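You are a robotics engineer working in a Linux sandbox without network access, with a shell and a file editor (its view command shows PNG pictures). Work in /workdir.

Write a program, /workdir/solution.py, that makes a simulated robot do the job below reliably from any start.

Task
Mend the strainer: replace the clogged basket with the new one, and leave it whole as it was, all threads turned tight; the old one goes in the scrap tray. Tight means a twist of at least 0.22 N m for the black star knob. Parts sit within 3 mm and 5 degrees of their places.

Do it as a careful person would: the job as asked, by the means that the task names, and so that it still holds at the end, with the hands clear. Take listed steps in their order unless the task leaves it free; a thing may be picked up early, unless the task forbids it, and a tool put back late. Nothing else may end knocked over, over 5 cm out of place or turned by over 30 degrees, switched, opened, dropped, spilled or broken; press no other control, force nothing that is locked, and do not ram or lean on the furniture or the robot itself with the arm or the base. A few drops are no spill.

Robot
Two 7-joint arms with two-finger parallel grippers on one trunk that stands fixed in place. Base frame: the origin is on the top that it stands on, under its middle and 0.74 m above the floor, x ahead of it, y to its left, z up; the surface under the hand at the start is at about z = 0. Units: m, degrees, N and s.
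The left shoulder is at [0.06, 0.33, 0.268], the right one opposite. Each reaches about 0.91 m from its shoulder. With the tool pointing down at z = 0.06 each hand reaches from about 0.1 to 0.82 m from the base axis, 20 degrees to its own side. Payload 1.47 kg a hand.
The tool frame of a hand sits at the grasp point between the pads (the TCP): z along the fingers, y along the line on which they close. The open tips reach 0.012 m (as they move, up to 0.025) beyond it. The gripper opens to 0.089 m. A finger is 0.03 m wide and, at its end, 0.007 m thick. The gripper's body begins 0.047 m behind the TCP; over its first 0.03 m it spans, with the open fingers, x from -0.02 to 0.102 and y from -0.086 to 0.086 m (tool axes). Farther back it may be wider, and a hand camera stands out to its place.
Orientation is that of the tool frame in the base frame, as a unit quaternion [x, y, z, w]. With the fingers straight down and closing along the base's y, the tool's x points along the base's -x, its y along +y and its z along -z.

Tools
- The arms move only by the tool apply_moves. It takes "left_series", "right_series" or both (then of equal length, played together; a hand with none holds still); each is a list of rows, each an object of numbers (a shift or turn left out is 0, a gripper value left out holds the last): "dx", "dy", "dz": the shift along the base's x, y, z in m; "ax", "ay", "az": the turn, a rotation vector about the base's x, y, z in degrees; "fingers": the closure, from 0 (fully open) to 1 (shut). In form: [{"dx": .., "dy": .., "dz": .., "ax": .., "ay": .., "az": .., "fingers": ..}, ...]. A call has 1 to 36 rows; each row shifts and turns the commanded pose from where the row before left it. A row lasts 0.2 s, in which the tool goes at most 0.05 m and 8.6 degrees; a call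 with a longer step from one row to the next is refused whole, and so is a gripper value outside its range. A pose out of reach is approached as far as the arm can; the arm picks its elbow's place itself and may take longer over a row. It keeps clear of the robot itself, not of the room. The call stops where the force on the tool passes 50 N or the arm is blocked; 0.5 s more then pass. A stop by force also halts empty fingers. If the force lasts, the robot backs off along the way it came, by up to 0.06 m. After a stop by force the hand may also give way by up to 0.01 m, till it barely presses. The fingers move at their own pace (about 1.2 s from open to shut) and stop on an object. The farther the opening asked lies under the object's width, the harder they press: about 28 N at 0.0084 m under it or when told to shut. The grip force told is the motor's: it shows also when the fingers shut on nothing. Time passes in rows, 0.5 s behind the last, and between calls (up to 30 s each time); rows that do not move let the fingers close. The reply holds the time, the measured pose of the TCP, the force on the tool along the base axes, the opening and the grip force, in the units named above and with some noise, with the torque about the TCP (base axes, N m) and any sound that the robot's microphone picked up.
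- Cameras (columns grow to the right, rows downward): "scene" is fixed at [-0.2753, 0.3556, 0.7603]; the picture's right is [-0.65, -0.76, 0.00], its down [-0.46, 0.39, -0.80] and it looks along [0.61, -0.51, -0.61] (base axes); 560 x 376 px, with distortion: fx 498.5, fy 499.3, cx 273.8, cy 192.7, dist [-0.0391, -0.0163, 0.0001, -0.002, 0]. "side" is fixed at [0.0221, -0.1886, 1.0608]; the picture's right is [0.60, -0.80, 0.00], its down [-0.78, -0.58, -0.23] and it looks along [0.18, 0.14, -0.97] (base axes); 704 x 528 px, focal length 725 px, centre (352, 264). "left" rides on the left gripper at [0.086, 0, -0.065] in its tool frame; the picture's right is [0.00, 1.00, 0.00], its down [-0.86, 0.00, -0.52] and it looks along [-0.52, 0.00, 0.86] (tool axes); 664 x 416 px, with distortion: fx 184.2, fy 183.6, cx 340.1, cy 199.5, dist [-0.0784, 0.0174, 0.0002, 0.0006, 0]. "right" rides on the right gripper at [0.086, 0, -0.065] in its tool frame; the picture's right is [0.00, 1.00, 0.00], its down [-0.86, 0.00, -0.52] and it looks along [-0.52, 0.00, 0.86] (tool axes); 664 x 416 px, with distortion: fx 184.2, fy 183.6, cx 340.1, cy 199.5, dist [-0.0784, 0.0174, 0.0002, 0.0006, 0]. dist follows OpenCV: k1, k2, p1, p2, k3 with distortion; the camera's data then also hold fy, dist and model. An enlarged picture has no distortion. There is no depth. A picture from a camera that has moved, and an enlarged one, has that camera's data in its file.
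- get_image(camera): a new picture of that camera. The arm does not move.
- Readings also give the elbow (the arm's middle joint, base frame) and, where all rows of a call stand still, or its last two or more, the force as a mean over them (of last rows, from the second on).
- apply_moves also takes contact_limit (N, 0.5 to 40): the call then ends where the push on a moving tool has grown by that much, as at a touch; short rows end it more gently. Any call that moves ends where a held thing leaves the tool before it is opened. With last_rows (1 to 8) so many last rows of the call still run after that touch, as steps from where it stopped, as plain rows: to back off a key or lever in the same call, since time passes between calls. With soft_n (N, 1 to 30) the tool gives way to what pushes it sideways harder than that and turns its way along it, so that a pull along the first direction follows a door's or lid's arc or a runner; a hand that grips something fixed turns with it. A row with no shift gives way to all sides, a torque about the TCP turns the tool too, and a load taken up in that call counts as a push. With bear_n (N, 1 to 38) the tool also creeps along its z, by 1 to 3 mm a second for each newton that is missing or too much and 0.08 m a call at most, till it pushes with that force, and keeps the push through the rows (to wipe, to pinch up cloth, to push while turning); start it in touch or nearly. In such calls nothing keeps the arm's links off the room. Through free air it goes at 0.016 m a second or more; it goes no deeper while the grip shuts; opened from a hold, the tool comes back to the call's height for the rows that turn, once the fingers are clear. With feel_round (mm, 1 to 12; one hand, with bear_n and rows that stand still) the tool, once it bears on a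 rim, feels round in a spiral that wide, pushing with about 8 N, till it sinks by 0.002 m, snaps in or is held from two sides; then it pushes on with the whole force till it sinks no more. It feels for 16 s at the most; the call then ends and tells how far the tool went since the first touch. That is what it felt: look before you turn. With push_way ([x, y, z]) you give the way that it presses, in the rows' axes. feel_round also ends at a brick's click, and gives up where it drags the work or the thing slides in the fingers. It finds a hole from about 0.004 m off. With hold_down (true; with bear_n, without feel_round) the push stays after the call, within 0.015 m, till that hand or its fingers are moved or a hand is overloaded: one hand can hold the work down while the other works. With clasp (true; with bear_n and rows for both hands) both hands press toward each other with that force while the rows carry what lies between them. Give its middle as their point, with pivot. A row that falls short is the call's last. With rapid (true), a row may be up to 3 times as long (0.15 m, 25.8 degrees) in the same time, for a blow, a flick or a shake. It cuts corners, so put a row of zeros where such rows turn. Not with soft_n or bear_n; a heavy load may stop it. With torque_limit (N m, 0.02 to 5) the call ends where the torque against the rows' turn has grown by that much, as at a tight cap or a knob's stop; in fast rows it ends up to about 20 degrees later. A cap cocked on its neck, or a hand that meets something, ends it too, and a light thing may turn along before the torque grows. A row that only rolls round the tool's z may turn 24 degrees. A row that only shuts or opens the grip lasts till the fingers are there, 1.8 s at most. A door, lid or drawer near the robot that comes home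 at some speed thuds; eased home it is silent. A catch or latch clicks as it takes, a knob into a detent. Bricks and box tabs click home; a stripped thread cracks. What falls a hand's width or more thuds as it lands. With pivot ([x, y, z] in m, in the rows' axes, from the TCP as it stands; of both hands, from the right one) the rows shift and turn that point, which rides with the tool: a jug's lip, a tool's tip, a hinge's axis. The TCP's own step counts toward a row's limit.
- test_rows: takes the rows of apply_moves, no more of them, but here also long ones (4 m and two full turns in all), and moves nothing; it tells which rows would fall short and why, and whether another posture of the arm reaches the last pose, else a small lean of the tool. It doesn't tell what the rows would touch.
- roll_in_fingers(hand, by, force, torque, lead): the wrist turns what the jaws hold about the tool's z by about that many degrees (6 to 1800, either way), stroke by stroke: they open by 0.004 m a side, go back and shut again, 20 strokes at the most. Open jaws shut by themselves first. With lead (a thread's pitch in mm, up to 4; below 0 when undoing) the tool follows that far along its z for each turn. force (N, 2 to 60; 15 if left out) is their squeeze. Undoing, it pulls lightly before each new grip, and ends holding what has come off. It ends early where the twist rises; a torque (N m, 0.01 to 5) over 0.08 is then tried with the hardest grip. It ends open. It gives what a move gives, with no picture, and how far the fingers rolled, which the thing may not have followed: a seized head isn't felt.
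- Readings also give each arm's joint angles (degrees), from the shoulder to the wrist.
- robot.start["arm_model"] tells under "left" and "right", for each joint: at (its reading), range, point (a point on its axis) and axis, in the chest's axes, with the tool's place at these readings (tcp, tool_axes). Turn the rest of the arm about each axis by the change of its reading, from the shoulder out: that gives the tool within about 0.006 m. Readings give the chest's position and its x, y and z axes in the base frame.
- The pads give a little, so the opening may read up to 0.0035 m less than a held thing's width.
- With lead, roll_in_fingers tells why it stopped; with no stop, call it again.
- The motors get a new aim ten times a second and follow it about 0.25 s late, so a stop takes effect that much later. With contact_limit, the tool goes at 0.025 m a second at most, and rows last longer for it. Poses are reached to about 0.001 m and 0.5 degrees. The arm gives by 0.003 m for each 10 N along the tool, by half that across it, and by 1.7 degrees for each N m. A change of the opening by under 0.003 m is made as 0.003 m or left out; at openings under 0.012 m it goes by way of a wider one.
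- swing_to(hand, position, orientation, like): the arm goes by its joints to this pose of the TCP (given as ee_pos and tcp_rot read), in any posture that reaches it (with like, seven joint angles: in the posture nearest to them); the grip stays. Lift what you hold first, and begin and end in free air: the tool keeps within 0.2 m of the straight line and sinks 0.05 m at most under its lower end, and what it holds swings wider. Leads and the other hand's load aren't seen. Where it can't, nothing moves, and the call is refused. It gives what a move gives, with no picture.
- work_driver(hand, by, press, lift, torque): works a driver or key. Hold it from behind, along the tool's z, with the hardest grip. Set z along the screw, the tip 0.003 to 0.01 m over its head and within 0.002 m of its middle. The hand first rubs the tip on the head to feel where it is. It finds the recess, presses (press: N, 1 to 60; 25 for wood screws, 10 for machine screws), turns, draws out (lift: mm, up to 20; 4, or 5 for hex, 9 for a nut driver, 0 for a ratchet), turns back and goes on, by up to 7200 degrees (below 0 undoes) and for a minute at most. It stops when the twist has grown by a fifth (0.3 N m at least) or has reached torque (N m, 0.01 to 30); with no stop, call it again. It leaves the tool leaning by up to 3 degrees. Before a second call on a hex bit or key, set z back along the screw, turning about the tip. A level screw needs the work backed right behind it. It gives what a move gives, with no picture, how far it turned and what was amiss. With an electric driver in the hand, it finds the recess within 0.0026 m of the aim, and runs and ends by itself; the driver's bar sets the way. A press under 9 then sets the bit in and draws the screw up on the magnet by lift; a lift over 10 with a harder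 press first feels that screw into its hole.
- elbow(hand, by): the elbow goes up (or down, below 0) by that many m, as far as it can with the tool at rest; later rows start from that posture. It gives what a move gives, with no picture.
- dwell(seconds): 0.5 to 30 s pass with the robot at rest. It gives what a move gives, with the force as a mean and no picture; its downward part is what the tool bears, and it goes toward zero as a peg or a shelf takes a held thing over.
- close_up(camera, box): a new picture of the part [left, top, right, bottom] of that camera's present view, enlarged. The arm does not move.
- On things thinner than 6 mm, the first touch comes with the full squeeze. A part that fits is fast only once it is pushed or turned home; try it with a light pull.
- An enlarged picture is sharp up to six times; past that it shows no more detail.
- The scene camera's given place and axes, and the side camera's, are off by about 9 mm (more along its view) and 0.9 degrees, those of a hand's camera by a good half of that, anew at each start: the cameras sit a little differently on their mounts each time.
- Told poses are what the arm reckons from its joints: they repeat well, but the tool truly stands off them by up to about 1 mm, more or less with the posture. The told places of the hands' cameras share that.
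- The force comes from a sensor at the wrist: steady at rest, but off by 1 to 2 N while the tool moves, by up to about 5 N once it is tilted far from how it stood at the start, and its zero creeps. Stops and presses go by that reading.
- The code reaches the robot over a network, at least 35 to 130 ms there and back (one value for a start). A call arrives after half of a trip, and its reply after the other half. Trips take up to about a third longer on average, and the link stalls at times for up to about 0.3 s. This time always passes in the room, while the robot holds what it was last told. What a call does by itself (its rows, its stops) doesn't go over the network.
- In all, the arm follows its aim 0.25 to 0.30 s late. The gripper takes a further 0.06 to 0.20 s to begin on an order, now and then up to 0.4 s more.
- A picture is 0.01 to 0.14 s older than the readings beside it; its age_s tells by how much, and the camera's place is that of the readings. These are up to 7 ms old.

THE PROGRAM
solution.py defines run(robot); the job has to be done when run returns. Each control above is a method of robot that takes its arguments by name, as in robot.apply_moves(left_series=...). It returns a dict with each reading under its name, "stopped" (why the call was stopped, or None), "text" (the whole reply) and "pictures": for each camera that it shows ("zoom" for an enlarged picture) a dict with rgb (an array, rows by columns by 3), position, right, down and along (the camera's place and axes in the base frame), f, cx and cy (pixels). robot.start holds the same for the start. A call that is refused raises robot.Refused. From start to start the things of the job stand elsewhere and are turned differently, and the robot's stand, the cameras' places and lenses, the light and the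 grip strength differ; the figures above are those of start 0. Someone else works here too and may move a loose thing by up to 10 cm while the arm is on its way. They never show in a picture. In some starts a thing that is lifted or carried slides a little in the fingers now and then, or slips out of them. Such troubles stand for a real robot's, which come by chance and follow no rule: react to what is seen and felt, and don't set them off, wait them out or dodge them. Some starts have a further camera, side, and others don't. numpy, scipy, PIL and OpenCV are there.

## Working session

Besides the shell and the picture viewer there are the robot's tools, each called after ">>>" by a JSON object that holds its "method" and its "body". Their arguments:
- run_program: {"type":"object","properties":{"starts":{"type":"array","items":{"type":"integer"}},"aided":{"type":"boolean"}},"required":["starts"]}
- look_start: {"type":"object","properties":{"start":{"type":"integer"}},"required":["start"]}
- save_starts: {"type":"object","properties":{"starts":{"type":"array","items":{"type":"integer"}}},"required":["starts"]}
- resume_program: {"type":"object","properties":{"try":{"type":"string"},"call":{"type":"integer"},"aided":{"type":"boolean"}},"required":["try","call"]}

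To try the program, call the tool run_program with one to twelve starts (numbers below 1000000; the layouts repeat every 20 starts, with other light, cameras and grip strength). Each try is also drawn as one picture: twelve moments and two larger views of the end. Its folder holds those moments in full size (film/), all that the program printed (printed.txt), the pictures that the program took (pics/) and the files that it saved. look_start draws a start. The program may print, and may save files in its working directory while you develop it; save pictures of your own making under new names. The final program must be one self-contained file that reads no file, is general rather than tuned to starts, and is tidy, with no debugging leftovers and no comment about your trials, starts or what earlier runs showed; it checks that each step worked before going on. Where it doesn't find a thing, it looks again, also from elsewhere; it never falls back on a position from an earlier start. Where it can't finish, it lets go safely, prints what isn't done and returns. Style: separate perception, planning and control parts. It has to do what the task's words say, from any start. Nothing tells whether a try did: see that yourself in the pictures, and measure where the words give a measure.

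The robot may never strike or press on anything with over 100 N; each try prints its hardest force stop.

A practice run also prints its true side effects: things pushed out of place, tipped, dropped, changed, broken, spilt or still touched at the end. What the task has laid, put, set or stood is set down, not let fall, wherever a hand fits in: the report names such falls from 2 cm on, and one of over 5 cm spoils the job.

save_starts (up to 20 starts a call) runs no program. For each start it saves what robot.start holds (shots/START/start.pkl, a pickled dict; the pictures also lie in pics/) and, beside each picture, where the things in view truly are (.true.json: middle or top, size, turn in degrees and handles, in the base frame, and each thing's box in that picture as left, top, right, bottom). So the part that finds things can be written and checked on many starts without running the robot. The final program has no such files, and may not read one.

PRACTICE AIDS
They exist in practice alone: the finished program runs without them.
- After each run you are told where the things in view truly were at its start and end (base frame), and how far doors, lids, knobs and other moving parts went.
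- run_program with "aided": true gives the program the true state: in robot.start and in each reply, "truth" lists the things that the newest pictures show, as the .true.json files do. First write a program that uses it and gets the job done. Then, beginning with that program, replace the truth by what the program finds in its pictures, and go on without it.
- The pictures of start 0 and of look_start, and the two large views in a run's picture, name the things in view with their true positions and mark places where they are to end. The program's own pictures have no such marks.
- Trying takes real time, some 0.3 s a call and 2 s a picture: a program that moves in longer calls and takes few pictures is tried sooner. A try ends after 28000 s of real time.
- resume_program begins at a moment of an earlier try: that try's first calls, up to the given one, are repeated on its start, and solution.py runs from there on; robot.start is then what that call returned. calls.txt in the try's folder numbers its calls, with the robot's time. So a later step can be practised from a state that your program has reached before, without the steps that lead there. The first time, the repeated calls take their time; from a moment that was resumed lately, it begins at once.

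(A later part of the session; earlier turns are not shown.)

>>> {"method": "run_program", "body": {"starts": [0,1,2,4,5,9,11,13,14,17], "aided": true}}

```text
start 0: the program ran to its end; ended at 45 s after 36 calls; force stops 0; side effects: none; picture: runs/011_start0/film.png
truly, at the start (base frame, m): new basket middle [0.293, 0.031, 0.036], turned 72.0 degrees; bell cover middle [0.148, 0.007, 0.098], turned -45.0 degrees; yellow clamp bar middle [0.148, 0.007, 0.158], turned -45.0 degrees; black star knob middle [0.103, 0.052, 0.175], turned -45.0 degrees; black star knob middle [0.194, -0.038, 0.175], turned -45.0 degrees; scrap tray top [0.403, -0.219, 0.004], turned -45.0 degrees; leaflet middle [0.417, 0.198, 0.133], turned -63.0 degrees; scrap tray middle [0.403, -0.219, 0.02], turned -45.0 degrees
truly, at the end (base frame, m): new basket middle [0.293, 0.031, 0.036], turned 72.0 degrees; bell cover middle [0.148, 0.007, 0.098], turned -45.0 degrees; yellow clamp bar middle [0.148, 0.007, 0.158], turned -45.0 degrees; black star knob middle [0.103, 0.052, 0.175], turned -45.0 degrees; black star knob middle [0.194, -0.038, 0.175], turned -45.0 degrees; scrap tray top [0.403, -0.219, 0.004], turned -45.0 degrees; leaflet middle [0.417, 0.198, 0.133], turned -63.0 degrees; scrap tray middle [0.403, -0.219, 0.02], turned -45.0 degrees
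  1 swing t=3.7/3 l p=[0.3297 0.3004 0.42  ] yaw=0.0 F=[-0.4, -0.2, -0.3] T=[0.04, -0.05, 0.0] gap=0.0888 gf=0.1  
[  6. -20.   0. 120.   0.  80.   6.] [7.2, -36.2, -0.6, 117.0, -0.3, 99.1, 6.6] [-0.07, 0.3469, 0.535]
  2 swing t=7.3/6 r p=[ 0.3298 -0.3003  0.4201] yaw=0.0 F=[-0.3, -0.1, 0.0] T=[0.02, -0.04, 0.0] gap=0.0888 gf=0.0  
[  6. -20.   0. 120.   0.  80.   6.] [6.7, -36.1, -0.3, 116.9, -0.1, 99.2, 6.4] [-0.0688, -0.3449, 0.536]
  7 swing t=11.1/16 l p=[0.1775 0.0043 0.3302] yaw=175.3 F=[-0.3, 0.3, -0.2] T=[-0.03, -0.04, 0.0] gap=0.0888 gf=0.1  
[  70.  -20.    0.  120.    0.   80. -115.] [68.2, -25.8, 1.6, 124.9, 0.5, 80.9, -115.1] [0.029, 0.4039, 0.555]
  8 go t=12.2/17 l p=[0.1785 0.0048 0.2904] yaw=174.8 F=[-0.3, -0.2, 0.0] T=[0.02, -0.04, -0.01] gap=0.0888 gf=0.0  
 12 go t=16.7/23 l p=[0.1405 0.036  0.2899] yaw=-74.5 F=[-0.1, -0.6, -0.4] T=[0.09, -0.01, -0.02] gap=0.0888 gf=0.0  
 16 go t=21.4/29 l p=[ 0.1237 -0.0109  0.2901] yaw=35.6 F=[-0.3, -0.2, -0.2] T=[0.04, -0.03, 0.0] gap=0.0888 gf=0.1  
 20 by t=23.6/35 l p=[ 0.1237 -0.0104  0.3398] yaw=35.4 F=[-0.2, -0.2, 0.0] T=[0.03, -0.04, 0.0] gap=0.0888 gf=0.0  
 21 swing t=26.0/37 l p=[0.3298 0.3008 0.4198] yaw=0.2 F=[-0.3, -0.6, 0.0] T=[0.09, -0.03, 0.0] gap=0.0888 gf=0.0  
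[  6. -20.   0. 120.   0.  80.   6.] [6.1, -36.1, 0.0, 117.0, 0.1, 99.1, 6.3] [-0.0701, 0.3442, 0.5361]
 22 swing t=29.0/39 r p=[0.123  0.0239 0.3297] yaw=-34.6 F=[0.0, -0.1, -0.2] T=[0.01, 0.01, 0.0] gap=0.0888 gf=0.0  
[ 80. -20.   0. 120.   0.  80. 114.] [80.2, -23.2, -0.3, 122.9, 0.0, 80.3, 114.5] [0.0489, -0.396, 0.5579]
 23 go t=29.8/41 r p=[0.1237 0.0242 0.291 ] yaw=-34.7 F=[-0.4, -0.2, 0.2] T=[0.03, -0.05, 0.0] gap=0.0888 gf=0.0  
 27 go t=34.5/47 r p=[ 0.1403 -0.0218  0.2903] yaw=75.5 F=[-0.5, -0.2, -0.1] T=[0.01, -0.07, 0.0] gap=0.0888 gf=0.2  
 31 go t=39.1/53 r p=[0.1784 0.0105 0.29  ] yaw=-174.6 F=[0.1, -0.3, 0.2] T=[0.03, 0.0, 0.0] gap=0.0888 gf=0.0  
 35 by t=41.4/58 r p=[0.1777 0.0105 0.3407] yaw=-174.8 F=[-0.6, -0.2, 0.1] T=[0.03, -0.09, 0.0] gap=0.0888 gf=0.1  
 36 swing t=44.7/61 r p=[ 0.3302 -0.2998  0.4196] yaw=-0.2 F=[-0.4, 0.0, -0.1] T=[0.0, -0.05, 0.0] gap=0.0888 gf=0.1  
[  6. -20.   0. 120.   0.  80.   6.] [5.9, -36.1, 0.3, 117.0, 0.1, 99.1, 6.4] [-0.0689, -0.343, 0.5358]

start 1: the program ran to its end; ended at 43 s after 36 calls; force stops 0; side effects: none; picture: runs/011_start1/film.png
truly, at the start (base frame, m): new basket middle [0.151, -0.197, 0.036], turned 54.0 degrees; bell cover middle [0.26, -0.15, 0.098], turned -90.0 degrees; yellow clamp bar middle [0.26, -0.15, 0.158], turned -90.0 degrees; black star knob middle [0.26, -0.086, 0.175], turned -90.0 degrees; black star knob middle [0.26, -0.214, 0.175], turned -90.0 degrees; scrap tray top [0.28, -0.49, 0.004], turned -90.0 degrees; leaflet middle [0.513, -0.054, 0.133], turned -92.0 degrees
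truly, at the end (base frame, m): new basket middle [0.151, -0.197, 0.036], turned 54.0 degrees; bell cover middle [0.26, -0.15, 0.098], turned -90.0 degrees; yellow clamp bar middle [0.26, -0.15, 0.158], turned -90.0 degrees; black star knob middle [0.26, -0.086, 0.175], turned -90.0 degrees; black star knob middle [0.26, -0.214, 0.175], turned -90.0 degrees; scrap tray top [0.28, -0.49, 0.004], turned -90.0 degrees
   6.] [4.9, -35.9, 0.9, 116.8, 0.5, 99.4, 5.6] [-0.069, 0.3399, 0.536]
  2 swing t=6.8/5 r p=[ 0.3301 -0.3003  0.4199] yaw=-0.1 F=[0.0, 0.2, 0.2] T=[-0.03, -0.01, -0.01] gap=0.0889 gf=0.1  head pan, tilt: [-24.9, 62.7]
[  6. -20.   0. 120.   0.  80.   6.] [5.6, -36.2, 0.4, 117.0, 0.2, 99.0, 6.0] [-0.0699, -0.3422, 0.535]
  7 swing t=10.3/14 l p=[ 0.2899 -0.1484  0.3298] yaw=-177.5 F=[-0.3, -0.1, 0.3] T=[0.03, -0.03, 0.0] gap=0.0889 gf=0.1  head pan, tilt: [-24.9, 62.7]
[  64.  -20.    0.  120.    0.   80. -113.] [60.9, 10.5, 3.8, 87.4, -0.7, 82.1, -112.8] [0.1081, 0.2372, 0.5473]
  8 go t=11.2/15 l p=[ 0.29   -0.1485  0.2899] yaw=-177.5 F=[0.3, 0.1, 0.1] T=[-0.01, 0.05, 0.0] gap=0.0889 gf=0.0  head pan, tilt: [-24.9, 62.7]
 12 go t=15.6/22 l p=[ 0.2479 -0.1223  0.29  ] yaw=-67.2 F=[0.3, 0.1, 0.1] T=[-0.01, 0.04, 0.0] gap=0.0889 gf=0.0  head pan, tilt: [-24.9, 62.7]
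 16 go t=20.0/28 l p=[ 0.2364 -0.1701  0.291 ] yaw=42.8 F=[0.1, 0.1, -0.2] T=[-0.01, 0.02, 0.0] gap=0.0889 gf=0.1  head pan, tilt: [-24.9, 62.7]
 20 by t=22.0/33 l p=[ 0.2369 -0.1694  0.3396] yaw=42.6 F=[0.3, 0.1, -0.3] T=[-0.02, 0.05, 0.0] gap=0.0889 gf=0.1  head pan, tilt: [-24.9, 62.7]
 21 swing t=24.9/35 l p=[0.3299 0.3005 0.4201] yaw=0.1 F=[0.1, 0.0, 0.0] T=[0.0, 0.03, 0.0] gap=0.0889 gf=0.0  head pan, tilt: [-24.9, 62.7]
[  6. -20.   0. 120.   0.  80.   6.] [6.0, -36.1, 0.2, 116.9, 0.0, 99.2, 6.3] [-0.07, 0.343, 0.5359]
 22 swing t=27.8/37 r p=[ 0.2489 -0.1221  0.33  ] yaw=-68.2 F=[0.3, 0.6, 0.0] T=[-0.09, 0.03, 0.0] gap=0.0889 gf=0.1  head pan, tilt: [-24.9, 62.7]
[ 48. -20.   0. 120.   0.  80. 116.] [44.5, -38.8, 2.2, 133.7, 1.3, 85.2, 114.4] [-0.0432, -0.429, 0.529]
 23 go t=28.8/39 r p=[ 0.2492 -0.1218  0.2902] yaw=-67.7 F=[0.1, 0.4, 0.4] T=[-0.07, 0.0, 0.01] gap=0.0889 gf=0.1  head pan, tilt: [-24.9, 62.7]
 27 go t=33.2/44 r p=[ 0.2371 -0.1702  0.2896] yaw=41.9 F=[0.1, 0.7, 0.4] T=[-0.11, 0.01, 0.0] gap=0.0889 gf=0.1  head pan, tilt: [-24.9, 62.7]
 31 go t=37.7/50 r p=[ 0.2866 -0.164   0.2905] yaw=152.1 F=[-0.2, 0.6, 0.5] T=[-0.08, -0.02, 0.01] gap=0.0889 gf=0.1  head pan, tilt: [-24.9, 62.7]
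 35 by t=39.8/54 r p=[ 0.2866 -0.1637  0.3403] yaw=151.9 F=[0.0, -0.1, 0.3] T=[0.0, -0.01, 0.0] gap=0.0889 gf=0.1  head pan, tilt: [-24.9, 62.7]
 36 swing t=42.5/56 r p=[ 0.3306 -0.2998  0.4203] yaw=-0.0 F=[0.4, 0.5, 0.5] T=[-0.07, 0.06, 0.01] gap=0.0889 gf=0.0  head pan, tilt: [-24.9, 62.7]
[  6. -20.   0. 120.   0.  80.   6.] [6.2, -35.9, 0.1, 116.7, 0.0, 99.3, 6.3] [-0.0681, -0.3441, 0.5361]

start 2: the program ran to its end; ended at 41 s after 36 calls; force stops 0; side effects: none; picture: runs/011_start2/film.png
truly, at the start (base frame, m): new basket middle [0.218, -0.002, 0.036], turned -47.0 degrees; bell cover middle [0.31, -0.1, 0.098], turned -90.0 degrees; yellow clamp bar middle [0.31, -0.1, 0.158], turned -90.0 degrees; black star knob middle [0.31, -0.036, 0.175], turned -90.0 degrees; black star knob middle [0.31, -0.164, 0.175], turned -90.0 degrees; scrap tray top [0.33, -0.44, 0.004], turned -90.0 degrees; scrap tray middle [0.33, -0.44, 0.02], turned -90.0 degrees
truly, at the end (base frame, m): new basket middle [0.218, -0.002, 0.036], turned -47.0 degrees; bell cover middle [0.31, -0.1, 0.098], turned -90.0 degrees; yellow clamp bar middle [0.31, -0.1, 0.158], turned -90.0 degrees; black star knob middle [0.31, -0.036, 0.175], turned -90.0 degrees; black star knob middle [0.31, -0.164, 0.175], turned -90.0 degrees; scrap tray top [0.33, -0.44, 0.004], turned -90.0 degrees; scrap tray middle [0.33, -0.44, 0.02], turned -90.0 degrees; leaflet middle [0.583, -0.138, 0.133], turned -82.0 degrees
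  1 swing t=3.4/3 l p=[0.3299 0.3006 0.42  ] yaw=-0.1 F=[-0.1, -0.1, -0.1] T=[0.01, -0.02, 0.0] gap=0.0888 gf=0.0  
[  6. -20.   0. 120.   0.  80.   6.] [5.8, -36.2, 0.2, 117.0, 0.2, 99.1, 5.9] [-0.0699, 0.343, 0.536]
  2 swing t=6.8/6 r p=[ 0.33   -0.3002  0.4204] yaw=-0.1 F=[0.2, -0.2, 0.2] T=[0.04, 0.03, 0.0] gap=0.0888 gf=0.0  
[  6. -20.   0. 120.   0.  80.   6.] [5.5, -36.1, 0.4, 116.9, 0.4, 99.2, 5.9] [-0.0698, -0.3422, 0.536]
  7 swing t=10.1/16 l p=[ 0.339  -0.0954  0.3299] yaw=-169.7 F=[-0.1, -0.2, 0.0] T=[0.03, -0.01, 0.0] gap=0.0888 gf=0.1  
[  57.  -20.    0.  120.    0.   80. -113.] [53.4, 5.9, 3.6, 93.1, -0.5, 81.0, -112.6] [0.1059, 0.262, 0.5539]
  8 go t=11.0/17 l p=[ 0.3394 -0.0937  0.2893] yaw=-170.2 F=[-0.1, -0.1, -0.1] T=[0.01, -0.02, 0.0] gap=0.0888 gf=0.2  
 12 go t=15.2/23 l p=[ 0.2956 -0.0741  0.2899] yaw=-59.7 F=[0.1, -0.1, 0.1] T=[0.02, 0.01, 0.0] gap=0.0888 gf=0.1  
 16 go t=19.5/29 l p=[ 0.2897 -0.1236  0.2902] yaw=50.4 F=[0.0, 0.0, 0.1] T=[0.0, 0.0, 0.0] gap=0.0888 gf=0.0  
 20 by t=21.3/33 l p=[ 0.2893 -0.1233  0.3399] yaw=50.2 F=[-0.3, -0.3, -0.6] T=[0.04, -0.05, -0.01] gap=0.0888 gf=0.0  
 21 swing t=24.2/36 l p=[0.3304 0.3004 0.4199] yaw=0.2 F=[0.0, -0.5, 0.1] T=[0.08, 0.0, 0.0] gap=0.0888 gf=0.0  
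[  6. -20.   0. 120.   0.  80.   6.] [6.2, -36.0, -0.1, 116.9, 0.2, 99.2, 6.4] [-0.069, 0.3441, 0.5359]
 22 swing t=27.1/38 r p=[ 0.298  -0.0719  0.3301] yaw=-67.6 F=[0.0, -0.4, 0.1] T=[0.07, 0.0, -0.01] gap=0.0888 gf=0.1  
[ 47. -20.   0. 120.   0.  80. 115.] [46.6, -24.7, 0.7, 124.1, 0.1, 80.8, 114.7] [0.0081, -0.3842, 0.556]
 23 go t=28.0/40 r p=[ 0.299  -0.0731  0.2895] yaw=-67.5 F=[0.2, -0.3, 0.7] T=[0.05, 0.03, -0.01] gap=0.0888 gf=0.1  
 27 go t=32.4/45 r p=[ 0.2879 -0.1201  0.2896] yaw=43.0 F=[0.6, 0.1, 0.3] T=[-0.01, 0.08, 0.0] gap=0.0888 gf=0.0  
 31 go t=36.8/52 r p=[ 0.3369 -0.1131  0.2896] yaw=153.0 F=[0.2, 0.0, 0.2] T=[0.01, 0.03, -0.01] gap=0.0888 gf=0.0  
 35 by t=38.6/56 r p=[ 0.336  -0.1136  0.3392] yaw=152.8 F=[0.7, 0.1, 0.3] T=[-0.01, 0.1, -0.01] gap=0.0888 gf=0.0  
 36 swing t=41.3/58 r p=[ 0.3299 -0.2998  0.42  ] yaw=-0.2 F=[0.2, -0.2, 0.2] T=[0.04, 0.02, 0.0] gap=0.0888 gf=0.0  
[  6. -20.   0. 120.   0.  80.   6.] [5.9, -36.0, 0.3, 116.9, 0.1, 99.3, 6.4] [-0.069, -0.3429, 0.536]

start 4: the program ran to its end; ended at 43 s after 36 calls; force stops 0; side effects: none; picture: runs/011_start4/film.png
truly, at the start (base frame, m): new basket middle [0.502, 0.174, 0.036], turned 94.0 degrees; bell cover middle [0.5, -0.01, 0.098], turned 180.0 degrees; yellow clamp bar middle [0.5, -0.01, 0.158], turned 180.0 degrees; black star knob middle [0.564, -0.01, 0.175], turned -180.0 degrees; black star knob middle [0.436, -0.01, 0.175], turned -180.0 degrees; scrap tray top [0.16, -0.03, 0.004], turned 180.0 degrees; leaflet middle [0.514, -0.257, 0.076], turned 161.0 degrees
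truly, at the end (base frame, m): new basket middle [0.502, 0.174, 0.036], turned 94.0 degrees; bell cover middle [0.5, -0.01, 0.098], turned 180.0 degrees; yellow clamp bar middle [0.5, -0.01, 0.158], turned 180.0 degrees; black star knob middle [0.564, -0.01, 0.175], turned -180.0 degrees; black star knob middle [0.436, -0.01, 0.175], turned -180.0 degrees; scrap tray top [0.16, -0.03, 0.004], turned 180.0 degrees; leaflet middle [0.514, -0.257, 0.076], turned 161.0 degrees
  1 swing t=3.7/3 r p=[ 0.3303 -0.3     0.4199] yaw=0.1 F=[0.0, 0.1, 0.1] T=[-0.01, 0.0, 0.01] gap=0.0887 gf=0.0  
[  6. -20.   0. 120.   0.  80.   6.] [6.6, -36.1, -0.3, 117.0, 0.0, 99.1, 6.3] [-0.0691, -0.3449, 0.5359]
  2 swing t=7.3/6 l p=[0.3299 0.3    0.4199] yaw=0.1 F=[0.1, 0.2, 0.1] T=[-0.02, 0.02, 0.0] gap=0.0887 gf=0.0  
[  6. -20.   0. 120.   0.  80.   6.] [6.6, -36.2, -0.1, 117.0, -0.2, 99.1, 6.6] [-0.07, 0.345, 0.5358]
  7 swing t=10.9/14 l p=[0.5254 0.0057 0.3299] yaw=-147.7 F=[0.2, 0.3, 0.2] T=[-0.02, 0.04, 0.01] gap=0.0887 gf=0.0  
[  35.  -20.    0.  120.    0.   80. -113.] [32.4, 18.5, 3.2, 76.5, -1.2, 84.9, -112.1] [0.1792, 0.251, 0.5288]
  8 go t=11.8/14 l p=[0.5252 0.0061 0.2896] yaw=-147.6 F=[0.6, -0.2, -0.6] T=[0.03, 0.08, 0.0] gap=0.0887 gf=0.0  
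 12 go t=16.3/21 l p=[0.4761 0.0092 0.2903] yaw=-37.8 F=[0.5, 0.1, 0.1] T=[0.0, 0.07, 0.0] gap=0.0887 gf=0.1  
 16 go t=20.6/27 l p=[ 0.4919 -0.039   0.2904] yaw=72.8 F=[0.3, 0.1, 0.0] T=[-0.01, 0.06, 0.0] gap=0.0887 gf=0.1  
 20 by t=22.7/32 l p=[ 0.4914 -0.0381  0.3399] yaw=72.6 F=[0.6, 0.5, 0.3] T=[-0.06, 0.1, 0.0] gap=0.0887 gf=0.1  
 21 swing t=25.6/35 l p=[0.3298 0.3    0.4197] yaw=0.1 F=[1.1, 0.6, -0.2] T=[-0.07, 0.16, -0.01] gap=0.0887 gf=0.0  
[  6. -20.   0. 120.   0.  80.   6.] [6.0, -36.1, 0.1, 117.0, 0.3, 99.1, 6.2] [-0.0699, 0.344, 0.5358]
 22 swing t=28.4/38 r p=[0.4917 0.0195 0.3298] yaw=-73.9 F=[-0.2, 0.3, 0.2] T=[-0.05, -0.01, 0.0] gap=0.0887 gf=0.0  
[ 39. -20.   0. 120.   0.  80. 113.] [38.1, 15.8, 1.1, 80.2, -0.2, 83.9, 113.1] [0.162, -0.2492, 0.5358]
 23 go t=29.4/39 r p=[0.4915 0.0181 0.29  ] yaw=-73.9 F=[0.0, 0.2, 0.2] T=[-0.03, -0.01, 0.01] gap=0.0887 gf=0.1  
 27 go t=33.7/45 r p=[ 0.4759 -0.0278  0.2898] yaw=36.2 F=[0.1, -0.1, 0.1] T=[0.01, 0.01, 0.0] gap=0.0887 gf=0.0  
 31 go t=38.1/52 r p=[ 0.525  -0.0264  0.2905] yaw=146.2 F=[-0.3, -0.1, 0.2] T=[0.01, -0.04, 0.01] gap=0.0887 gf=0.1  
 35 by t=40.0/57 r p=[ 0.525  -0.0267  0.3401] yaw=146.1 F=[0.1, -0.1, 0.1] T=[0.01, 0.02, 0.01] gap=0.0887 gf=0.0  
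 36 swing t=43.1/59 r p=[ 0.3297 -0.3004  0.4204] yaw=-0.1 F=[0.3, -0.1, 0.3] T=[0.02, 0.05, 0.01] gap=0.0887 gf=0.0  
[  6. -20.   0. 120.   0.  80.   6.] [6.1, -36.0, 0.0, 116.8, 0.2, 99.4, 6.2] [-0.0691, -0.344, 0.536]

start 5: the program ran to its end; ended at 40 s after 36 calls; force stops 0; side effects: none; picture: runs/011_start5/film.png
truly, at the start (base frame, m): new basket middle [0.244, 0.096, 0.036], turned 46.0 degrees; bell cover middle [0.361, 0.205, 0.098], turned -135.0 degrees; yellow clamp bar middle [0.361, 0.205, 0.158], turned -135.0 degrees; black star knob middle [0.406, 0.25, 0.175], turned -135.0 degrees; black star knob middle [0.315, 0.16, 0.175], turned -135.0 degrees; scrap tray top [0.134, -0.05, 0.004], turned -135.0 degrees; red-plugged valve body middle [0.399, 0.506, 0.027], turned -122.0 degrees; leaflet middle [0.563, 0.019, 0.133], turned -127.0 degrees
truly, at the end (base frame, m): new basket middle [0.244, 0.096, 0.036], turned 46.0 degrees; bell cover middle [0.361, 0.205, 0.098], turned -135.0 degrees; yellow clamp bar middle [0.361, 0.205, 0.158], turned -135.0 degrees; black star knob middle [0.406, 0.25, 0.175], turned -135.0 degrees; black star knob middle [0.315, 0.16, 0.175], turned -135.0 degrees; scrap tray top [0.134, -0.05, 0.004], turned -135.0 degrees
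  1 swing t=3.6/3 r p=[ 0.3298 -0.2997  0.4202] yaw=-0.0 F=[0.2, 0.5, -0.1] T=[-0.07, 0.02, 0.0] gap=0.0887 gf=0.1  
[  6. -20.   0. 120.   0.  80.   6.] [5.3, -36.2, 0.6, 117.0, 0.5, 99.1, 5.9] [-0.0703, -0.3419, 0.536]
  2 swing t=7.2/5 l p=[0.3299 0.3    0.42  ] yaw=-0.1 F=[0.3, 0.1, 0.2] T=[-0.01, 0.06, 0.01] gap=0.0887 gf=0.0  
[  6. -20.   0. 120.   0.  80.   6.] [5.6, -36.0, 0.5, 116.9, 0.3, 99.2, 5.9] [-0.0691, 0.342, 0.536]
  7 swing t=11.1/16 l p=[0.3814 0.2271 0.3298] yaw=-132.5 F=[0.2, 0.0, 0.4] T=[0.02, 0.03, 0.01] gap=0.0887 gf=0.0  
[  18.  -20.    0.  120.    0.   80. -115.] [19.7, -27.3, -1.5, 126.1, -0.7, 81.5, -114.0] [-0.0218, 0.3609, 0.5522]
  8 go t=12.0/17 l p=[0.3806 0.2271 0.2897] yaw=-132.8 F=[0.2, 0.3, 0.4] T=[-0.04, 0.04, 0.02] gap=0.0887 gf=0.1  
 12 go t=16.6/23 l p=[0.3331 0.2158 0.2901] yaw=-22.3 F=[0.0, 0.0, 0.2] T=[0.01, 0.0, 0.01] gap=0.0887 gf=0.0  
 16 go t=21.1/29 l p=[0.3605 0.1752 0.2902] yaw=87.2 F=[0.2, 0.1, 0.2] T=[-0.01, 0.03, 0.0] gap=0.0887 gf=0.0  
 20 by t=23.4/34 l p=[0.3601 0.1752 0.3405] yaw=87.2 F=[0.0, 0.0, 0.4] T=[0.02, 0.0, 0.01] gap=0.0887 gf=0.0  
 21 swing t=25.8/36 l p=[0.3305 0.2999 0.4198] yaw=0.0 F=[0.0, 0.0, 0.3] T=[0.0, 0.0, 0.0] gap=0.0887 gf=0.1  
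[  6. -20.   0. 120.   0.  80.   6.] [6.1, -36.0, 0.2, 116.9, 0.0, 99.1, 6.2] [-0.069, 0.3441, 0.5358]
refused it found no way there; nothing moved
 22 go t=29.4/40 r p=[0.3399 0.1725 0.3038] yaw=-44.2 F=[0.4, 0.1, -0.3] T=[-0.01, 0.06, 0.0] gap=0.0887 gf=0.1  right hand out of reach, approached as far as the arm can: row 13 (row 13: the arm would meet the other arm; short by 0.018 m and 2.0 degrees)
 26 go t=32.6/47 r p=[0.3418 0.1741 0.3005] yaw=-21.3 F=[-0.1, 0.1, -0.5] T=[-0.01, -0.02, 0.0] gap=0.0887 gf=0.0  right hand out of reach, approached as far as the arm can: row 4 (row 4: the arm would meet the other arm; short by 0.001 m and 7.0 degrees)
 30 go t=34.7/51 r p=[0.3417 0.174  0.3004] yaw=-21.4 F=[-0.1, 0.2, -0.6] T=[-0.03, -0.01, 0.0] gap=0.0887 gf=0.0  right hand out of reach, approached as far as the arm can: row 1 (row 1: the arm would meet the other arm; short by 0.003 m and 8.0 degrees)
 34 by t=36.9/55 r p=[0.342  0.1737 0.3506] yaw=-21.4 F=[0.4, -1.3, -0.3] T=[0.17, 0.05, -0.02] gap=0.0887 gf=0.0  
 35 swing t=39.6/57 r p=[ 0.3296 -0.3004  0.4195] yaw=0.2 F=[0.0, -0.2, -0.4] T=[0.04, 0.01, -0.01] gap=0.0887 gf=0.0  
[  6. -20.   0. 120.   0.  80.   6.] [7.0, -36.0, -0.5, 116.8, -0.2, 99.4, 6.4] [-0.0691, -0.346, 0.5359]

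start 9: the program ran to its end; ended at 45 s after 36 calls; force stops 0; side effects: none; picture: runs/011_start9/film.png
truly, at the start (base frame, m): new basket middle [0.004, -0.223, 0.036], turned 40.0 degrees; bell cover middle [0.21, -0.1, 0.098], turned -90.0 degrees; yellow clamp bar middle [0.21, -0.1, 0.158], turned -90.0 degrees; black star knob middle [0.21, -0.036, 0.175], turned -90.0 degrees; black star knob middle [0.21, -0.164, 0.175], turned -90.0 degrees; scrap tray top [0.26, -0.338, 0.004], turned -23.0 degrees; leaflet middle [0.535, -0.109, 0.133], turned -100.0 degrees
truly, at the end (base frame, m): new basket middle [0.004, -0.223, 0.036], turned 40.0 degrees; bell cover middle [0.21, -0.1, 0.098], turned -90.0 degrees; yellow clamp bar middle [0.21, -0.1, 0.158], turned -90.0 degrees; black star knob middle [0.21, -0.036, 0.175], turned -90.0 degrees; black star knob middle [0.21, -0.164, 0.175], turned -90.0 degrees; scrap tray top [0.26, -0.338, 0.004], turned -23.0 degrees; scrap tray middle [0.26, -0.338, 0.02], turned -23.0 degrees; leaflet middle [0.535, -0.109, 0.133], turned -100.0 degrees
  1 swing t=3.6/3 l p=[0.3297 0.3004 0.42  ] yaw=0.1 F=[-0.1, 0.0, 0.5] T=[0.0, -0.01, 0.0] gap=0.0887 gf=0.1  
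[  6. -20.   0. 120.   0.  80.   6.] [5.9, -36.1, 0.2, 116.9, 0.2, 99.2, 6.2] [-0.0699, 0.343, 0.5359]
  2 swing t=7.2/6 r p=[ 0.3296 -0.2997  0.4201] yaw=0.1 F=[-0.1, -0.3, -0.1] T=[0.05, -0.02, 0.0] gap=0.0887 gf=0.1  
[  6. -20.   0. 120.   0.  80.   6.] [4.8, -36.2, 0.9, 117.0, 0.6, 99.1, 5.5] [-0.0698, -0.3399, 0.535]
  7 swing t=10.9/16 l p=[ 0.2398 -0.1006  0.3298] yaw=179.2 F=[-0.2, -0.1, -0.1] T=[0.01, -0.03, 0.01] gap=0.0887 gf=0.1  
[  67.  -20.    0.  120.    0.   80. -113.] [60.0, -2.4, 7.1, 102.8, 0.5, 79.8, -113.8] [0.074, 0.2919, 0.5632]
  8 go t=11.8/16 l p=[ 0.2399 -0.0999  0.2904] yaw=179.4 F=[-0.1, 0.2, 0.0] T=[-0.04, -0.02, 0.01] gap=0.0887 gf=0.1  
 12 go t=16.5/22 l p=[ 0.2007 -0.0723  0.2906] yaw=-70.7 F=[-0.1, 0.0, 0.2] T=[-0.01, -0.02, 0.0] gap=0.0887 gf=0.1  
 16 go t=21.1/28 l p=[ 0.187  -0.1182  0.2896] yaw=39.4 F=[-0.1, 0.2, 0.0] T=[-0.04, -0.02, 0.01] gap=0.0887 gf=0.1  
 20 by t=23.2/33 l p=[ 0.1868 -0.1183  0.34  ] yaw=39.2 F=[-0.2, 0.3, 0.3] T=[-0.03, -0.02, 0.0] gap=0.0887 gf=0.1  
 21 swing t=26.2/36 l p=[0.33   0.2999 0.4197] yaw=0.1 F=[0.2, 0.3, 0.1] T=[-0.05, 0.03, 0.0] gap=0.0887 gf=0.0  
[  6. -20.   0. 120.   0.  80.   6.] [6.2, -36.2, 0.1, 117.1, 0.0, 99.0, 6.4] [-0.0701, 0.344, 0.5359]
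 22 swing t=29.2/39 r p=[ 0.1921 -0.0763  0.33  ] yaw=-52.8 F=[0.3, -0.4, -0.4] T=[0.06, 0.04, 0.0] gap=0.0887 gf=0.1  
[ 63. -20.   0. 120.   0.  80. 116.] [59.9, -37.8, 1.9, 133.1, 1.1, 84.7, 114.1] [-0.011, -0.4481, 0.5321]
 23 go t=30.3/40 r p=[ 0.1924 -0.076   0.2902] yaw=-53.3 F=[0.2, 0.1, -0.1] T=[-0.02, 0.03, 0.0] gap=0.0887 gf=0.0  
 27 go t=34.9/45 r p=[ 0.1932 -0.1248  0.2899] yaw=56.9 F=[0.3, 0.1, -0.4] T=[-0.01, 0.05, 0.0] gap=0.0887 gf=0.0  
 31 go t=39.5/51 r p=[ 0.2395 -0.1061  0.2899] yaw=166.8 F=[0.3, -0.1, 0.2] T=[0.02, 0.04, 0.0] gap=0.0887 gf=0.0  
 35 by t=41.8/56 r p=[ 0.239  -0.1069  0.3399] yaw=166.7 F=[0.1, -0.2, -0.7] T=[0.04, 0.02, 0.0] gap=0.0887 gf=0.1  
 36 swing t=45.0/59 r p=[ 0.3297 -0.3     0.4202] yaw=0.0 F=[0.4, 0.0, -0.5] T=[0.01, 0.07, 0.0] gap=0.0887 gf=0.0  
[  6. -20.   0. 120.   0.  80.   6.] [6.0, -36.2, 0.2, 117.0, 0.1, 99.1, 6.2] [-0.0702, -0.3439, 0.5361]

start 11: the program ran to its end; ended at 43 s after 36 calls; force stops 0; side effects: none; picture: runs/011_start11/film.png
truly, at the start (base frame, m): new basket middle [0.665, -0.04, 0.036], turned 168.0 degrees; bell cover middle [0.5, -0.01, 0.098], turned 180.0 degrees; yellow clamp bar middle [0.5, -0.01, 0.158], turned 180.0 degrees; black star knob middle [0.564, -0.01, 0.175], turned -180.0 degrees; black star knob middle [0.436, -0.01, 0.175], turned -180.0 degrees; scrap tray top [0.16, -0.03, 0.004], turned 180.0 degrees
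truly, at the end (base frame, m): new basket middle [0.665, -0.04, 0.036], turned 168.0 degrees; bell cover middle [0.5, -0.01, 0.098], turned 180.0 degrees; yellow clamp bar middle [0.5, -0.01, 0.158], turned 180.0 degrees; black star knob middle [0.564, -0.01, 0.175], turned -180.0 degrees; black star knob middle [0.436, -0.01, 0.175], turned -180.0 degrees; scrap tray top [0.16, -0.03, 0.004], turned 180.0 degrees
  1 swing t=3.7/3 l p=[0.3298 0.3004 0.4203] yaw=0.1 F=[0.1, 0.0, 0.0] T=[0.0, 0.01, 0.01] gap=0.0889 gf=0.0  
[  6. -20.   0. 120.   0.  80.   6.] [5.0, -36.2, 0.7, 117.0, 0.5, 99.1, 5.8] [-0.0699, 0.3408, 0.535]
  2 swing t=7.2/6 r p=[ 0.3295 -0.3004  0.4201] yaw=-0.2 F=[0.1, 0.1, -0.1] T=[-0.01, 0.02, 0.0] gap=0.0889 gf=0.1  
[  6. -20.   0. 120.   0.  80.   6.] [6.2, -36.0, 0.0, 116.8, 0.1, 99.3, 6.4] [-0.0689, -0.344, 0.5359]
  7 swing t=10.6/15 l p=[0.5252 0.0059 0.3297] yaw=-147.8 F=[0.0, 0.1, -0.1] T=[0.0, -0.01, 0.01] gap=0.0889 gf=0.1  
[  35.  -20.    0.  120.    0.   80. -113.] [33.0, 18.7, 2.4, 76.2, -0.6, 85.2, -112.5] [0.179, 0.2501, 0.529]
  8 go t=11.5/15 l p=[0.5252 0.0057 0.2901] yaw=-147.7 F=[0.0, -0.1, -0.2] T=[0.01, 0.0, 0.01] gap=0.0889 gf=0.1  
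 12 go t=15.7/21 l p=[0.4763 0.0094 0.2899] yaw=-37.6 F=[-0.2, 0.2, 0.0] T=[-0.02, -0.03, 0.0] gap=0.0889 gf=0.1  
 16 go t=20.0/27 l p=[ 0.4906 -0.0387  0.2903] yaw=72.8 F=[-0.1, 0.2, 0.2] T=[-0.02, -0.02, 0.01] gap=0.0889 gf=0.2  
 20 by t=21.9/32 l p=[ 0.4903 -0.0389  0.3396] yaw=72.8 F=[-0.2, 0.0, -0.2] T=[0.0, -0.03, 0.01] gap=0.0889 gf=0.0  
 21 swing t=24.6/34 l p=[0.3296 0.3002 0.4198] yaw=0.1 F=[0.0, 0.1, 0.0] T=[-0.01, 0.01, 0.0] gap=0.0889 gf=0.1  
[  6. -20.   0. 120.   0.  80.   6.] [5.8, -36.2, 0.4, 117.0, 0.0, 99.1, 6.2] [-0.07, 0.3429, 0.5359]
 22 swing t=27.5/37 r p=[0.4916 0.0194 0.3297] yaw=-73.9 F=[0.4, -0.2, 0.1] T=[0.04, 0.05, 0.01] gap=0.0889 gf=0.1  
[ 39. -20.   0. 120.   0.  80. 113.] [45.0, 16.2, -7.3, 79.8, 1.8, 84.4, 111.7] [0.1578, -0.2411, 0.5349]
 23 go t=29.0/39 r p=[0.4917 0.0183 0.291 ] yaw=-73.8 F=[0.0, 0.0, 0.1] T=[0.01, 0.0, 0.0] gap=0.0889 gf=0.1  
 27 go t=34.0/45 r p=[ 0.4767 -0.0278  0.2885] yaw=35.7 F=[0.0, 0.0, 0.1] T=[-0.01, 0.0, 0.01] gap=0.0889 gf=0.0  
 31 go t=38.3/52 r p=[ 0.5237 -0.0262  0.2905] yaw=146.3 F=[-0.1, -0.1, 0.1] T=[0.03, -0.02, 0.0] gap=0.0889 gf=0.0  
 35 by t=40.2/57 r p=[ 0.5239 -0.0265  0.3407] yaw=146.2 F=[0.1, -0.1, 0.0] T=[0.02, 0.02, 0.01] gap=0.0889 gf=0.1  
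 36 swing t=43.3/60 r p=[ 0.3298 -0.3003  0.4194] yaw=-0.1 F=[0.2, 0.0, -0.3] T=[0.0, 0.01, 0.01] gap=0.0889 gf=0.1  
[  6. -20.   0. 120.   0.  80.   6.] [5.6, -36.2, 0.4, 117.1, 0.2, 99.0, 6.1] [-0.07, -0.342, 0.5359]

start 13: the program ran to its end; ended at 48 s after 36 calls; force stops 0; side effects: none; picture: runs/011_start13/film.png
truly, at the start (base frame, m): new basket middle [0.701, 0.107, 0.036], turned 78.0 degrees; bell cover middle [0.5, 0.01, 0.098], turned 0.0 degrees; yellow clamp bar middle [0.5, 0.01, 0.158], turned 0.0 degrees; black star knob middle [0.436, 0.01, 0.175], turned 0.0 degrees; black star knob middle [0.564, 0.01, 0.175], turned 0.0 degrees; scrap tray top [0.84, 0.03, 0.004], turned 0.0 degrees; leaflet middle [0.444, 0.36, 0.133], turned -10.0 degrees; red-plugged valve body middle [0.26, -0.176, 0.027], turned 13.0 degrees
truly, at the end (base frame, m): new basket middle [0.701, 0.107, 0.036], turned 78.0 degrees; bell cover middle [0.5, 0.01, 0.098], turned 0.0 degrees; yellow clamp bar middle [0.5, 0.01, 0.158], turned 0.0 degrees; black star knob middle [0.436, 0.01, 0.175], turned 0.0 degrees; black star knob middle [0.564, 0.01, 0.175], turned 0.0 degrees; scrap tray top [0.84, 0.03, 0.004], turned 0.0 degrees; leaflet middle [0.444, 0.36, 0.133], turned -10.0 degrees; red-plugged valve body middle [0.26, -0.176, 0.027], turned 13.0 degrees
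  1 swing t=3.7/3 r p=[ 0.3299 -0.2998  0.4197] yaw=-0.1 F=[0.1, 0.1, -0.1] T=[-0.01, 0.03, 0.0] gap=0.0887 gf=0.1  
[  6. -20.   0. 120.   0.  80.   6.] [7.0, -36.1, -0.4, 116.9, -0.2, 99.2, 6.8] [-0.0688, -0.3458, 0.536]
  2 swing t=7.6/6 l p=[0.3293 0.3    0.4202] yaw=-0.1 F=[0.1, 0.0, 0.1] T=[0.0, 0.01, -0.01] gap=0.0887 gf=0.1  
[  6. -20.   0. 120.   0.  80.   6.] [5.7, -36.2, 0.4, 117.0, 0.2, 99.2, 6.0] [-0.07, 0.3431, 0.5351]
  7 swing t=11.4/12 l p=[0.5253 0.0268 0.3299] yaw=-146.0 F=[0.2, 0.0, -0.1] T=[0.0, 0.03, 0.0] gap=0.0887 gf=0.1  
[  33.  -20.    0.  120.    0.   80. -113.] [31.5, 16.0, 1.9, 80.0, -0.5, 84.1, -112.5] [0.1711, 0.26, 0.535]
  8 go t=12.4/13 l p=[0.5247 0.0272 0.29  ] yaw=-145.9 F=[0.1, -0.3, -0.1] T=[0.04, 0.01, 0.0] gap=0.0887 gf=0.0  
 12 go t=17.4/20 l p=[0.4754 0.0271 0.2904] yaw=-36.2 F=[0.2, -0.2, 0.0] T=[0.02, 0.02, 0.0] gap=0.0887 gf=0.2  
 16 go t=22.1/25 l p=[ 0.491  -0.0176  0.2903] yaw=74.3 F=[0.1, -0.1, 0.0] T=[0.01, 0.02, 0.0] gap=0.0887 gf=0.1  
 20 by t=24.7/30 l p=[ 0.4907 -0.0178  0.3398] yaw=74.2 F=[-0.1, 0.2, 0.3] T=[-0.02, -0.01, -0.01] gap=0.0887 gf=0.1  
 21 swing t=27.6/33 l p=[0.3301 0.3006 0.4194] yaw=0.1 F=[0.0, 0.0, -0.1] T=[0.0, 0.01, 0.01] gap=0.0887 gf=0.0  
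[  6. -20.   0. 120.   0.  80.   6.] [6.0, -36.0, 0.1, 116.9, 0.1, 99.2, 6.2] [-0.0692, 0.3431, 0.536]
 22 swing t=30.6/35 r p=[0.4909 0.039  0.3299] yaw=-72.2 F=[0.0, -0.3, -0.1] T=[0.06, 0.01, 0.0] gap=0.0887 gf=0.0  
[ 41. -20.   0. 120.   0.  80. 113.] [44.1, 18.7, -4.5, 76.2, 1.3, 85.1, 111.9] [0.1659, -0.233, 0.5289]
 23 go t=31.5/36 r p=[0.4912 0.0387 0.2905] yaw=-72.0 F=[-0.4, -0.8, 0.2] T=[0.11, -0.04, -0.01] gap=0.0887 gf=0.0  
 27 go t=36.2/42 r p=[ 0.4754 -0.0084  0.2907] yaw=37.4 F=[-0.1, -0.1, 0.1] T=[0.01, -0.01, 0.0] gap=0.0887 gf=0.0  
 31 go t=40.9/49 r p=[ 0.5263 -0.0053  0.2903] yaw=147.7 F=[0.0, -0.2, 0.1] T=[0.02, 0.0, -0.01] gap=0.0887 gf=0.1  
 35 by t=44.2/56 r p=[ 0.5263 -0.0056  0.3399] yaw=147.5 F=[0.3, -0.1, 0.3] T=[0.01, 0.05, -0.01] gap=0.0887 gf=0.2  
 36 swing t=48.2/59 r p=[ 0.3298 -0.2998  0.4204] yaw=0.2 F=[0.1, 0.0, 0.1] T=[0.01, 0.02, -0.01] gap=0.0887 gf=0.1  
[  6. -20.   0. 120.   0.  80.   6.] [6.0, -36.1, 0.3, 116.9, 0.0, 99.2, 6.1] [-0.0691, -0.3429, 0.5361]

start 14: the program ran to its end; ended at 42 s after 36 calls; force stops 0; side effects: none; picture: runs/011_start14/film.png
truly, at the start (base frame, m): new basket middle [0.298, -0.209, 0.036], turned 161.0 degrees; bell cover middle [0.26, -0.05, 0.098], turned -90.0 degrees; yellow clamp bar middle [0.26, -0.05, 0.158], turned -90.0 degrees; black star knob middle [0.26, 0.014, 0.175], turned -90.0 degrees; black star knob middle [0.26, -0.114, 0.175], turned -90.0 degrees; scrap tray top [0.28, -0.39, 0.004], turned -90.0 degrees; scrap tray middle [0.28, -0.39, 0.02], turned -90.0 degrees; leaflet middle [0.559, -0.091, 0.133], turned -107.0 degrees
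truly, at the end (base frame, m): new basket middle [0.298, -0.209, 0.036], turned 161.0 degrees; bell cover middle [0.26, -0.05, 0.098], turned -90.0 degrees; yellow clamp bar middle [0.26, -0.05, 0.158], turned -90.0 degrees; black star knob middle [0.26, 0.014, 0.175], turned -90.0 degrees; black star knob middle [0.26, -0.114, 0.175], turned -90.0 degrees; scrap tray top [0.28, -0.39, 0.004], turned -90.0 degrees; scrap tray middle [0.28, -0.39, 0.02], turned -90.0 degrees
  1 swing t=3.4/3 l p=[0.3295 0.3    0.4203] yaw=0.1 F=[0.1, 0.0, 0.0] T=[0.0, 0.0, 0.0] gap=0.0889 gf=0.1  
[  6. -20.   0. 120.   0.  80.   6.] [4.6, -36.4, 1.0, 117.1, 0.6, 99.1, 5.7] [-0.071, 0.34, 0.535]
  2 swing t=7.0/6 r p=[ 0.3299 -0.3002  0.4193] yaw=0.1 F=[0.3, -0.2, -0.2] T=[0.04, 0.03, 0.0] gap=0.0889 gf=0.1  
[  6. -20.   0. 120.   0.  80.   6.] [5.0, -36.2, 0.8, 117.1, 0.5, 99.0, 5.6] [-0.0699, -0.3409, 0.5349]
  7 swing t=10.5/14 l p=[ 0.2897 -0.0461  0.3295] yaw=-172.5 F=[0.0, 0.1, 0.0] T=[-0.01, -0.01, 0.0] gap=0.0889 gf=0.0  
[  59.  -20.    0.  120.    0.   80. -114.] [61.2, -7.4, -2.3, 108.4, -0.4, 79.2, -113.6] [0.0688, 0.3189, 0.565]
  8 go t=11.3/15 l p=[ 0.2898 -0.0455  0.2908] yaw=-171.9 F=[-0.3, 0.2, -0.1] T=[-0.01, -0.05, 0.0] gap=0.0889 gf=0.0  
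 12 go t=15.7/21 l p=[ 0.2464 -0.0233  0.2901] yaw=-62.1 F=[0.0, 0.3, -0.1] T=[-0.03, 0.0, 0.0] gap=0.0889 gf=0.2  
 16 go t=20.0/27 l p=[ 0.2389 -0.0728  0.2902] yaw=47.9 F=[0.0, 0.1, 0.0] T=[-0.01, 0.01, 0.0] gap=0.0889 gf=0.0  
 20 by t=21.9/32 l p=[ 0.2391 -0.072   0.3404] yaw=47.8 F=[0.0, 0.0, -0.2] T=[0.0, 0.01, 0.0] gap=0.0889 gf=0.0  
 21 swing t=24.8/34 l p=[0.3303 0.2999 0.4197] yaw=-0.2 F=[0.1, -0.3, -0.2] T=[0.05, 0.01, 0.0] gap=0.0889 gf=0.2  
[  6. -20.   0. 120.   0.  80.   6.] [6.3, -36.1, 0.0, 117.0, 0.1, 99.0, 6.1] [-0.0701, 0.344, 0.536]
 22 swing t=27.6/37 r p=[ 0.2422 -0.0251  0.3297] yaw=-55.5 F=[0.3, 0.0, 0.1] T=[0.0, 0.04, 0.01] gap=0.0889 gf=0.0  
[ 59. -20.   0. 120.   0.  80. 115.] [58.5, -23.8, 0.5, 123.3, 0.2, 80.8, 114.4] [0.0231, -0.3889, 0.557]
 23 go t=28.6/38 r p=[ 0.2436 -0.0253  0.2899] yaw=-55.5 F=[0.0, 0.0, -0.2] T=[0.0, 0.01, 0.01] gap=0.0889 gf=0.1  
 27 go t=32.9/44 r p=[ 0.2423 -0.0747  0.2903] yaw=54.7 F=[0.3, 0.2, 0.0] T=[-0.02, 0.04, 0.0] gap=0.0889 gf=0.0  
 31 go t=37.4/50 r p=[ 0.2887 -0.0573  0.2904] yaw=164.4 F=[-0.3, 0.5, 0.3] T=[-0.06, -0.03, 0.0] gap=0.0889 gf=0.1  
 35 by t=39.4/54 r p=[ 0.2883 -0.0575  0.3406] yaw=164.3 F=[0.4, 0.3, 0.0] T=[-0.04, 0.06, 0.01] gap=0.0889 gf=0.0  
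 36 swing t=42.1/56 r p=[ 0.3299 -0.2998  0.4196] yaw=0.0 F=[0.1, 0.1, 0.0] T=[-0.01, 0.01, 0.0] gap=0.0889 gf=0.1  
[  6. -20.   0. 120.   0.  80.   6.] [6.1, -36.1, 0.1, 117.0, 0.2, 99.1, 6.2] [-0.069, -0.344, 0.5359]

start 17: the program ran to its end; ended at 42 s after 36 calls; force stops 0; side effects: none; picture: runs/011_start17/film.png
truly, at the start (base frame, m): new basket middle [0.673, -0.096, 0.036], turned 16.0 degrees; bell cover middle [0.5, 0.01, 0.098], turned 0.0 degrees; yellow clamp bar middle [0.5, 0.01, 0.158], turned 0.0 degrees; black star knob middle [0.436, 0.01, 0.175], turned 0.0 degrees; black star knob middle [0.564, 0.01, 0.175], turned 0.0 degrees; scrap tray top [0.84, 0.03, 0.004], turned 0.0 degrees; red-plugged valve body middle [0.26, -0.176, 0.027], turned 13.0 degrees
truly, at the end (base frame, m): new basket middle [0.673, -0.096, 0.036], turned 16.0 degrees; bell cover middle [0.5, 0.01, 0.098], turned 0.0 degrees; yellow clamp bar middle [0.5, 0.01, 0.158], turned 0.0 degrees; black star knob middle [0.436, 0.01, 0.175], turned 0.0 degrees; black star knob middle [0.564, 0.01, 0.175], turned 0.0 degrees; scrap tray top [0.84, 0.03, 0.004], turned 0.0 degrees; leaflet middle [0.574, 0.353, 0.133], turned -3.0 degrees; red-plugged valve body middle [0.26, -0.176, 0.027], turned 13.0 degrees
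  1 swing t=3.7/3 l p=[0.3297 0.3005 0.4201] yaw=0.1 F=[0.2, -0.2, -0.1] T=[0.03, 0.02, 0.0] gap=0.0888 gf=0.1  
[  6. -20.   0. 120.   0.  80.   6.] [6.1, -36.3, -0.1, 117.0, 0.3, 99.1, 6.2] [-0.07, 0.344, 0.5349]
  2 swing t=7.3/6 r p=[ 0.3297 -0.3004  0.42  ] yaw=0.1 F=[0.0, 0.4, 0.1] T=[-0.05, 0.0, 0.0] gap=0.0888 gf=0.0  
[  6. -20.   0. 120.   0.  80.   6.] [6.8, -36.0, -0.3, 116.8, -0.1, 99.3, 6.4] [-0.069, -0.3461, 0.5361]
  7 swing t=10.6/15 l p=[0.5248 0.0265 0.3296] yaw=-146.0 F=[0.2, 0.2, 0.0] T=[-0.04, 0.03, 0.01] gap=0.0888 gf=0.1  
[  33.  -20.    0.  120.    0.   80. -113.] [32.4, 16.1, 1.0, 79.8, -0.5, 84.4, -112.6] [0.1711, 0.2591, 0.535]
  8 go t=11.6/15 l p=[0.5252 0.0275 0.2896] yaw=-146.0 F=[0.0, 0.1, 0.3] T=[-0.01, -0.01, 0.0] gap=0.0888 gf=0.0  
 12 go t=15.8/22 l p=[0.4759 0.0271 0.2901] yaw=-36.1 F=[0.4, 0.2, 0.1] T=[-0.03, 0.06, -0.01] gap=0.0888 gf=0.1  
 16 go t=20.1/27 l p=[ 0.4915 -0.0191  0.2907] yaw=74.5 F=[0.3, 0.7, 0.3] T=[-0.09, 0.05, -0.01] gap=0.0888 gf=0.1  
 20 by t=22.0/32 l p=[ 0.491  -0.0186  0.3399] yaw=74.3 F=[0.4, 0.1, 0.1] T=[-0.01, 0.06, -0.01] gap=0.0888 gf=0.1  
 21 swing t=24.8/35 l p=[0.33   0.3    0.4197] yaw=-0.1 F=[0.3, -0.2, 0.4] T=[0.03, 0.03, 0.0] gap=0.0888 gf=0.1  
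[  6. -20.   0. 120.   0.  80.   6.] [6.3, -36.0, 0.0, 116.9, 0.1, 99.2, 6.2] [-0.0691, 0.3441, 0.536]
 22 swing t=27.6/37 r p=[0.4913 0.0387 0.3296] yaw=-72.4 F=[0.0, -0.3, -0.3] T=[0.06, -0.02, 0.0] gap=0.0888 gf=0.0  
[ 41. -20.   0. 120.   0.  80. 113.] [44.2, 18.6, -4.7, 76.4, 1.4, 84.9, 112.1] [0.1659, -0.2331, 0.5288]
 23 go t=28.6/39 r p=[0.49   0.0386 0.2904] yaw=-72.4 F=[0.0, 0.1, -0.3] T=[-0.01, 0.0, -0.01] gap=0.0888 gf=0.1  
 27 go t=32.8/45 r p=[ 0.4763 -0.0073  0.2903] yaw=38.2 F=[0.1, 0.0, 0.2] T=[0.01, 0.0, 0.0] gap=0.0888 gf=0.0  
 31 go t=37.2/51 r p=[ 0.5257 -0.0058  0.2903] yaw=147.7 F=[-0.2, 0.0, -0.1] T=[0.0, -0.04, 0.0] gap=0.0888 gf=0.0  
 35 by t=39.1/55 r p=[ 0.5254 -0.0065  0.3402] yaw=147.7 F=[-0.2, 0.0, -0.6] T=[0.0, -0.04, -0.01] gap=0.0888 gf=0.2  
 36 swing t=42.1/58 r p=[ 0.3294 -0.2997  0.4194] yaw=-0.3 F=[0.0, 0.2, -0.3] T=[-0.02, -0.02, 0.0] gap=0.0888 gf=0.0  
[  6. -20.   0. 120.   0.  80.   6.] [5.8, -36.2, 0.4, 117.1, 0.2, 99.1, 6.4] [-0.07, -0.343, 0.535]
```

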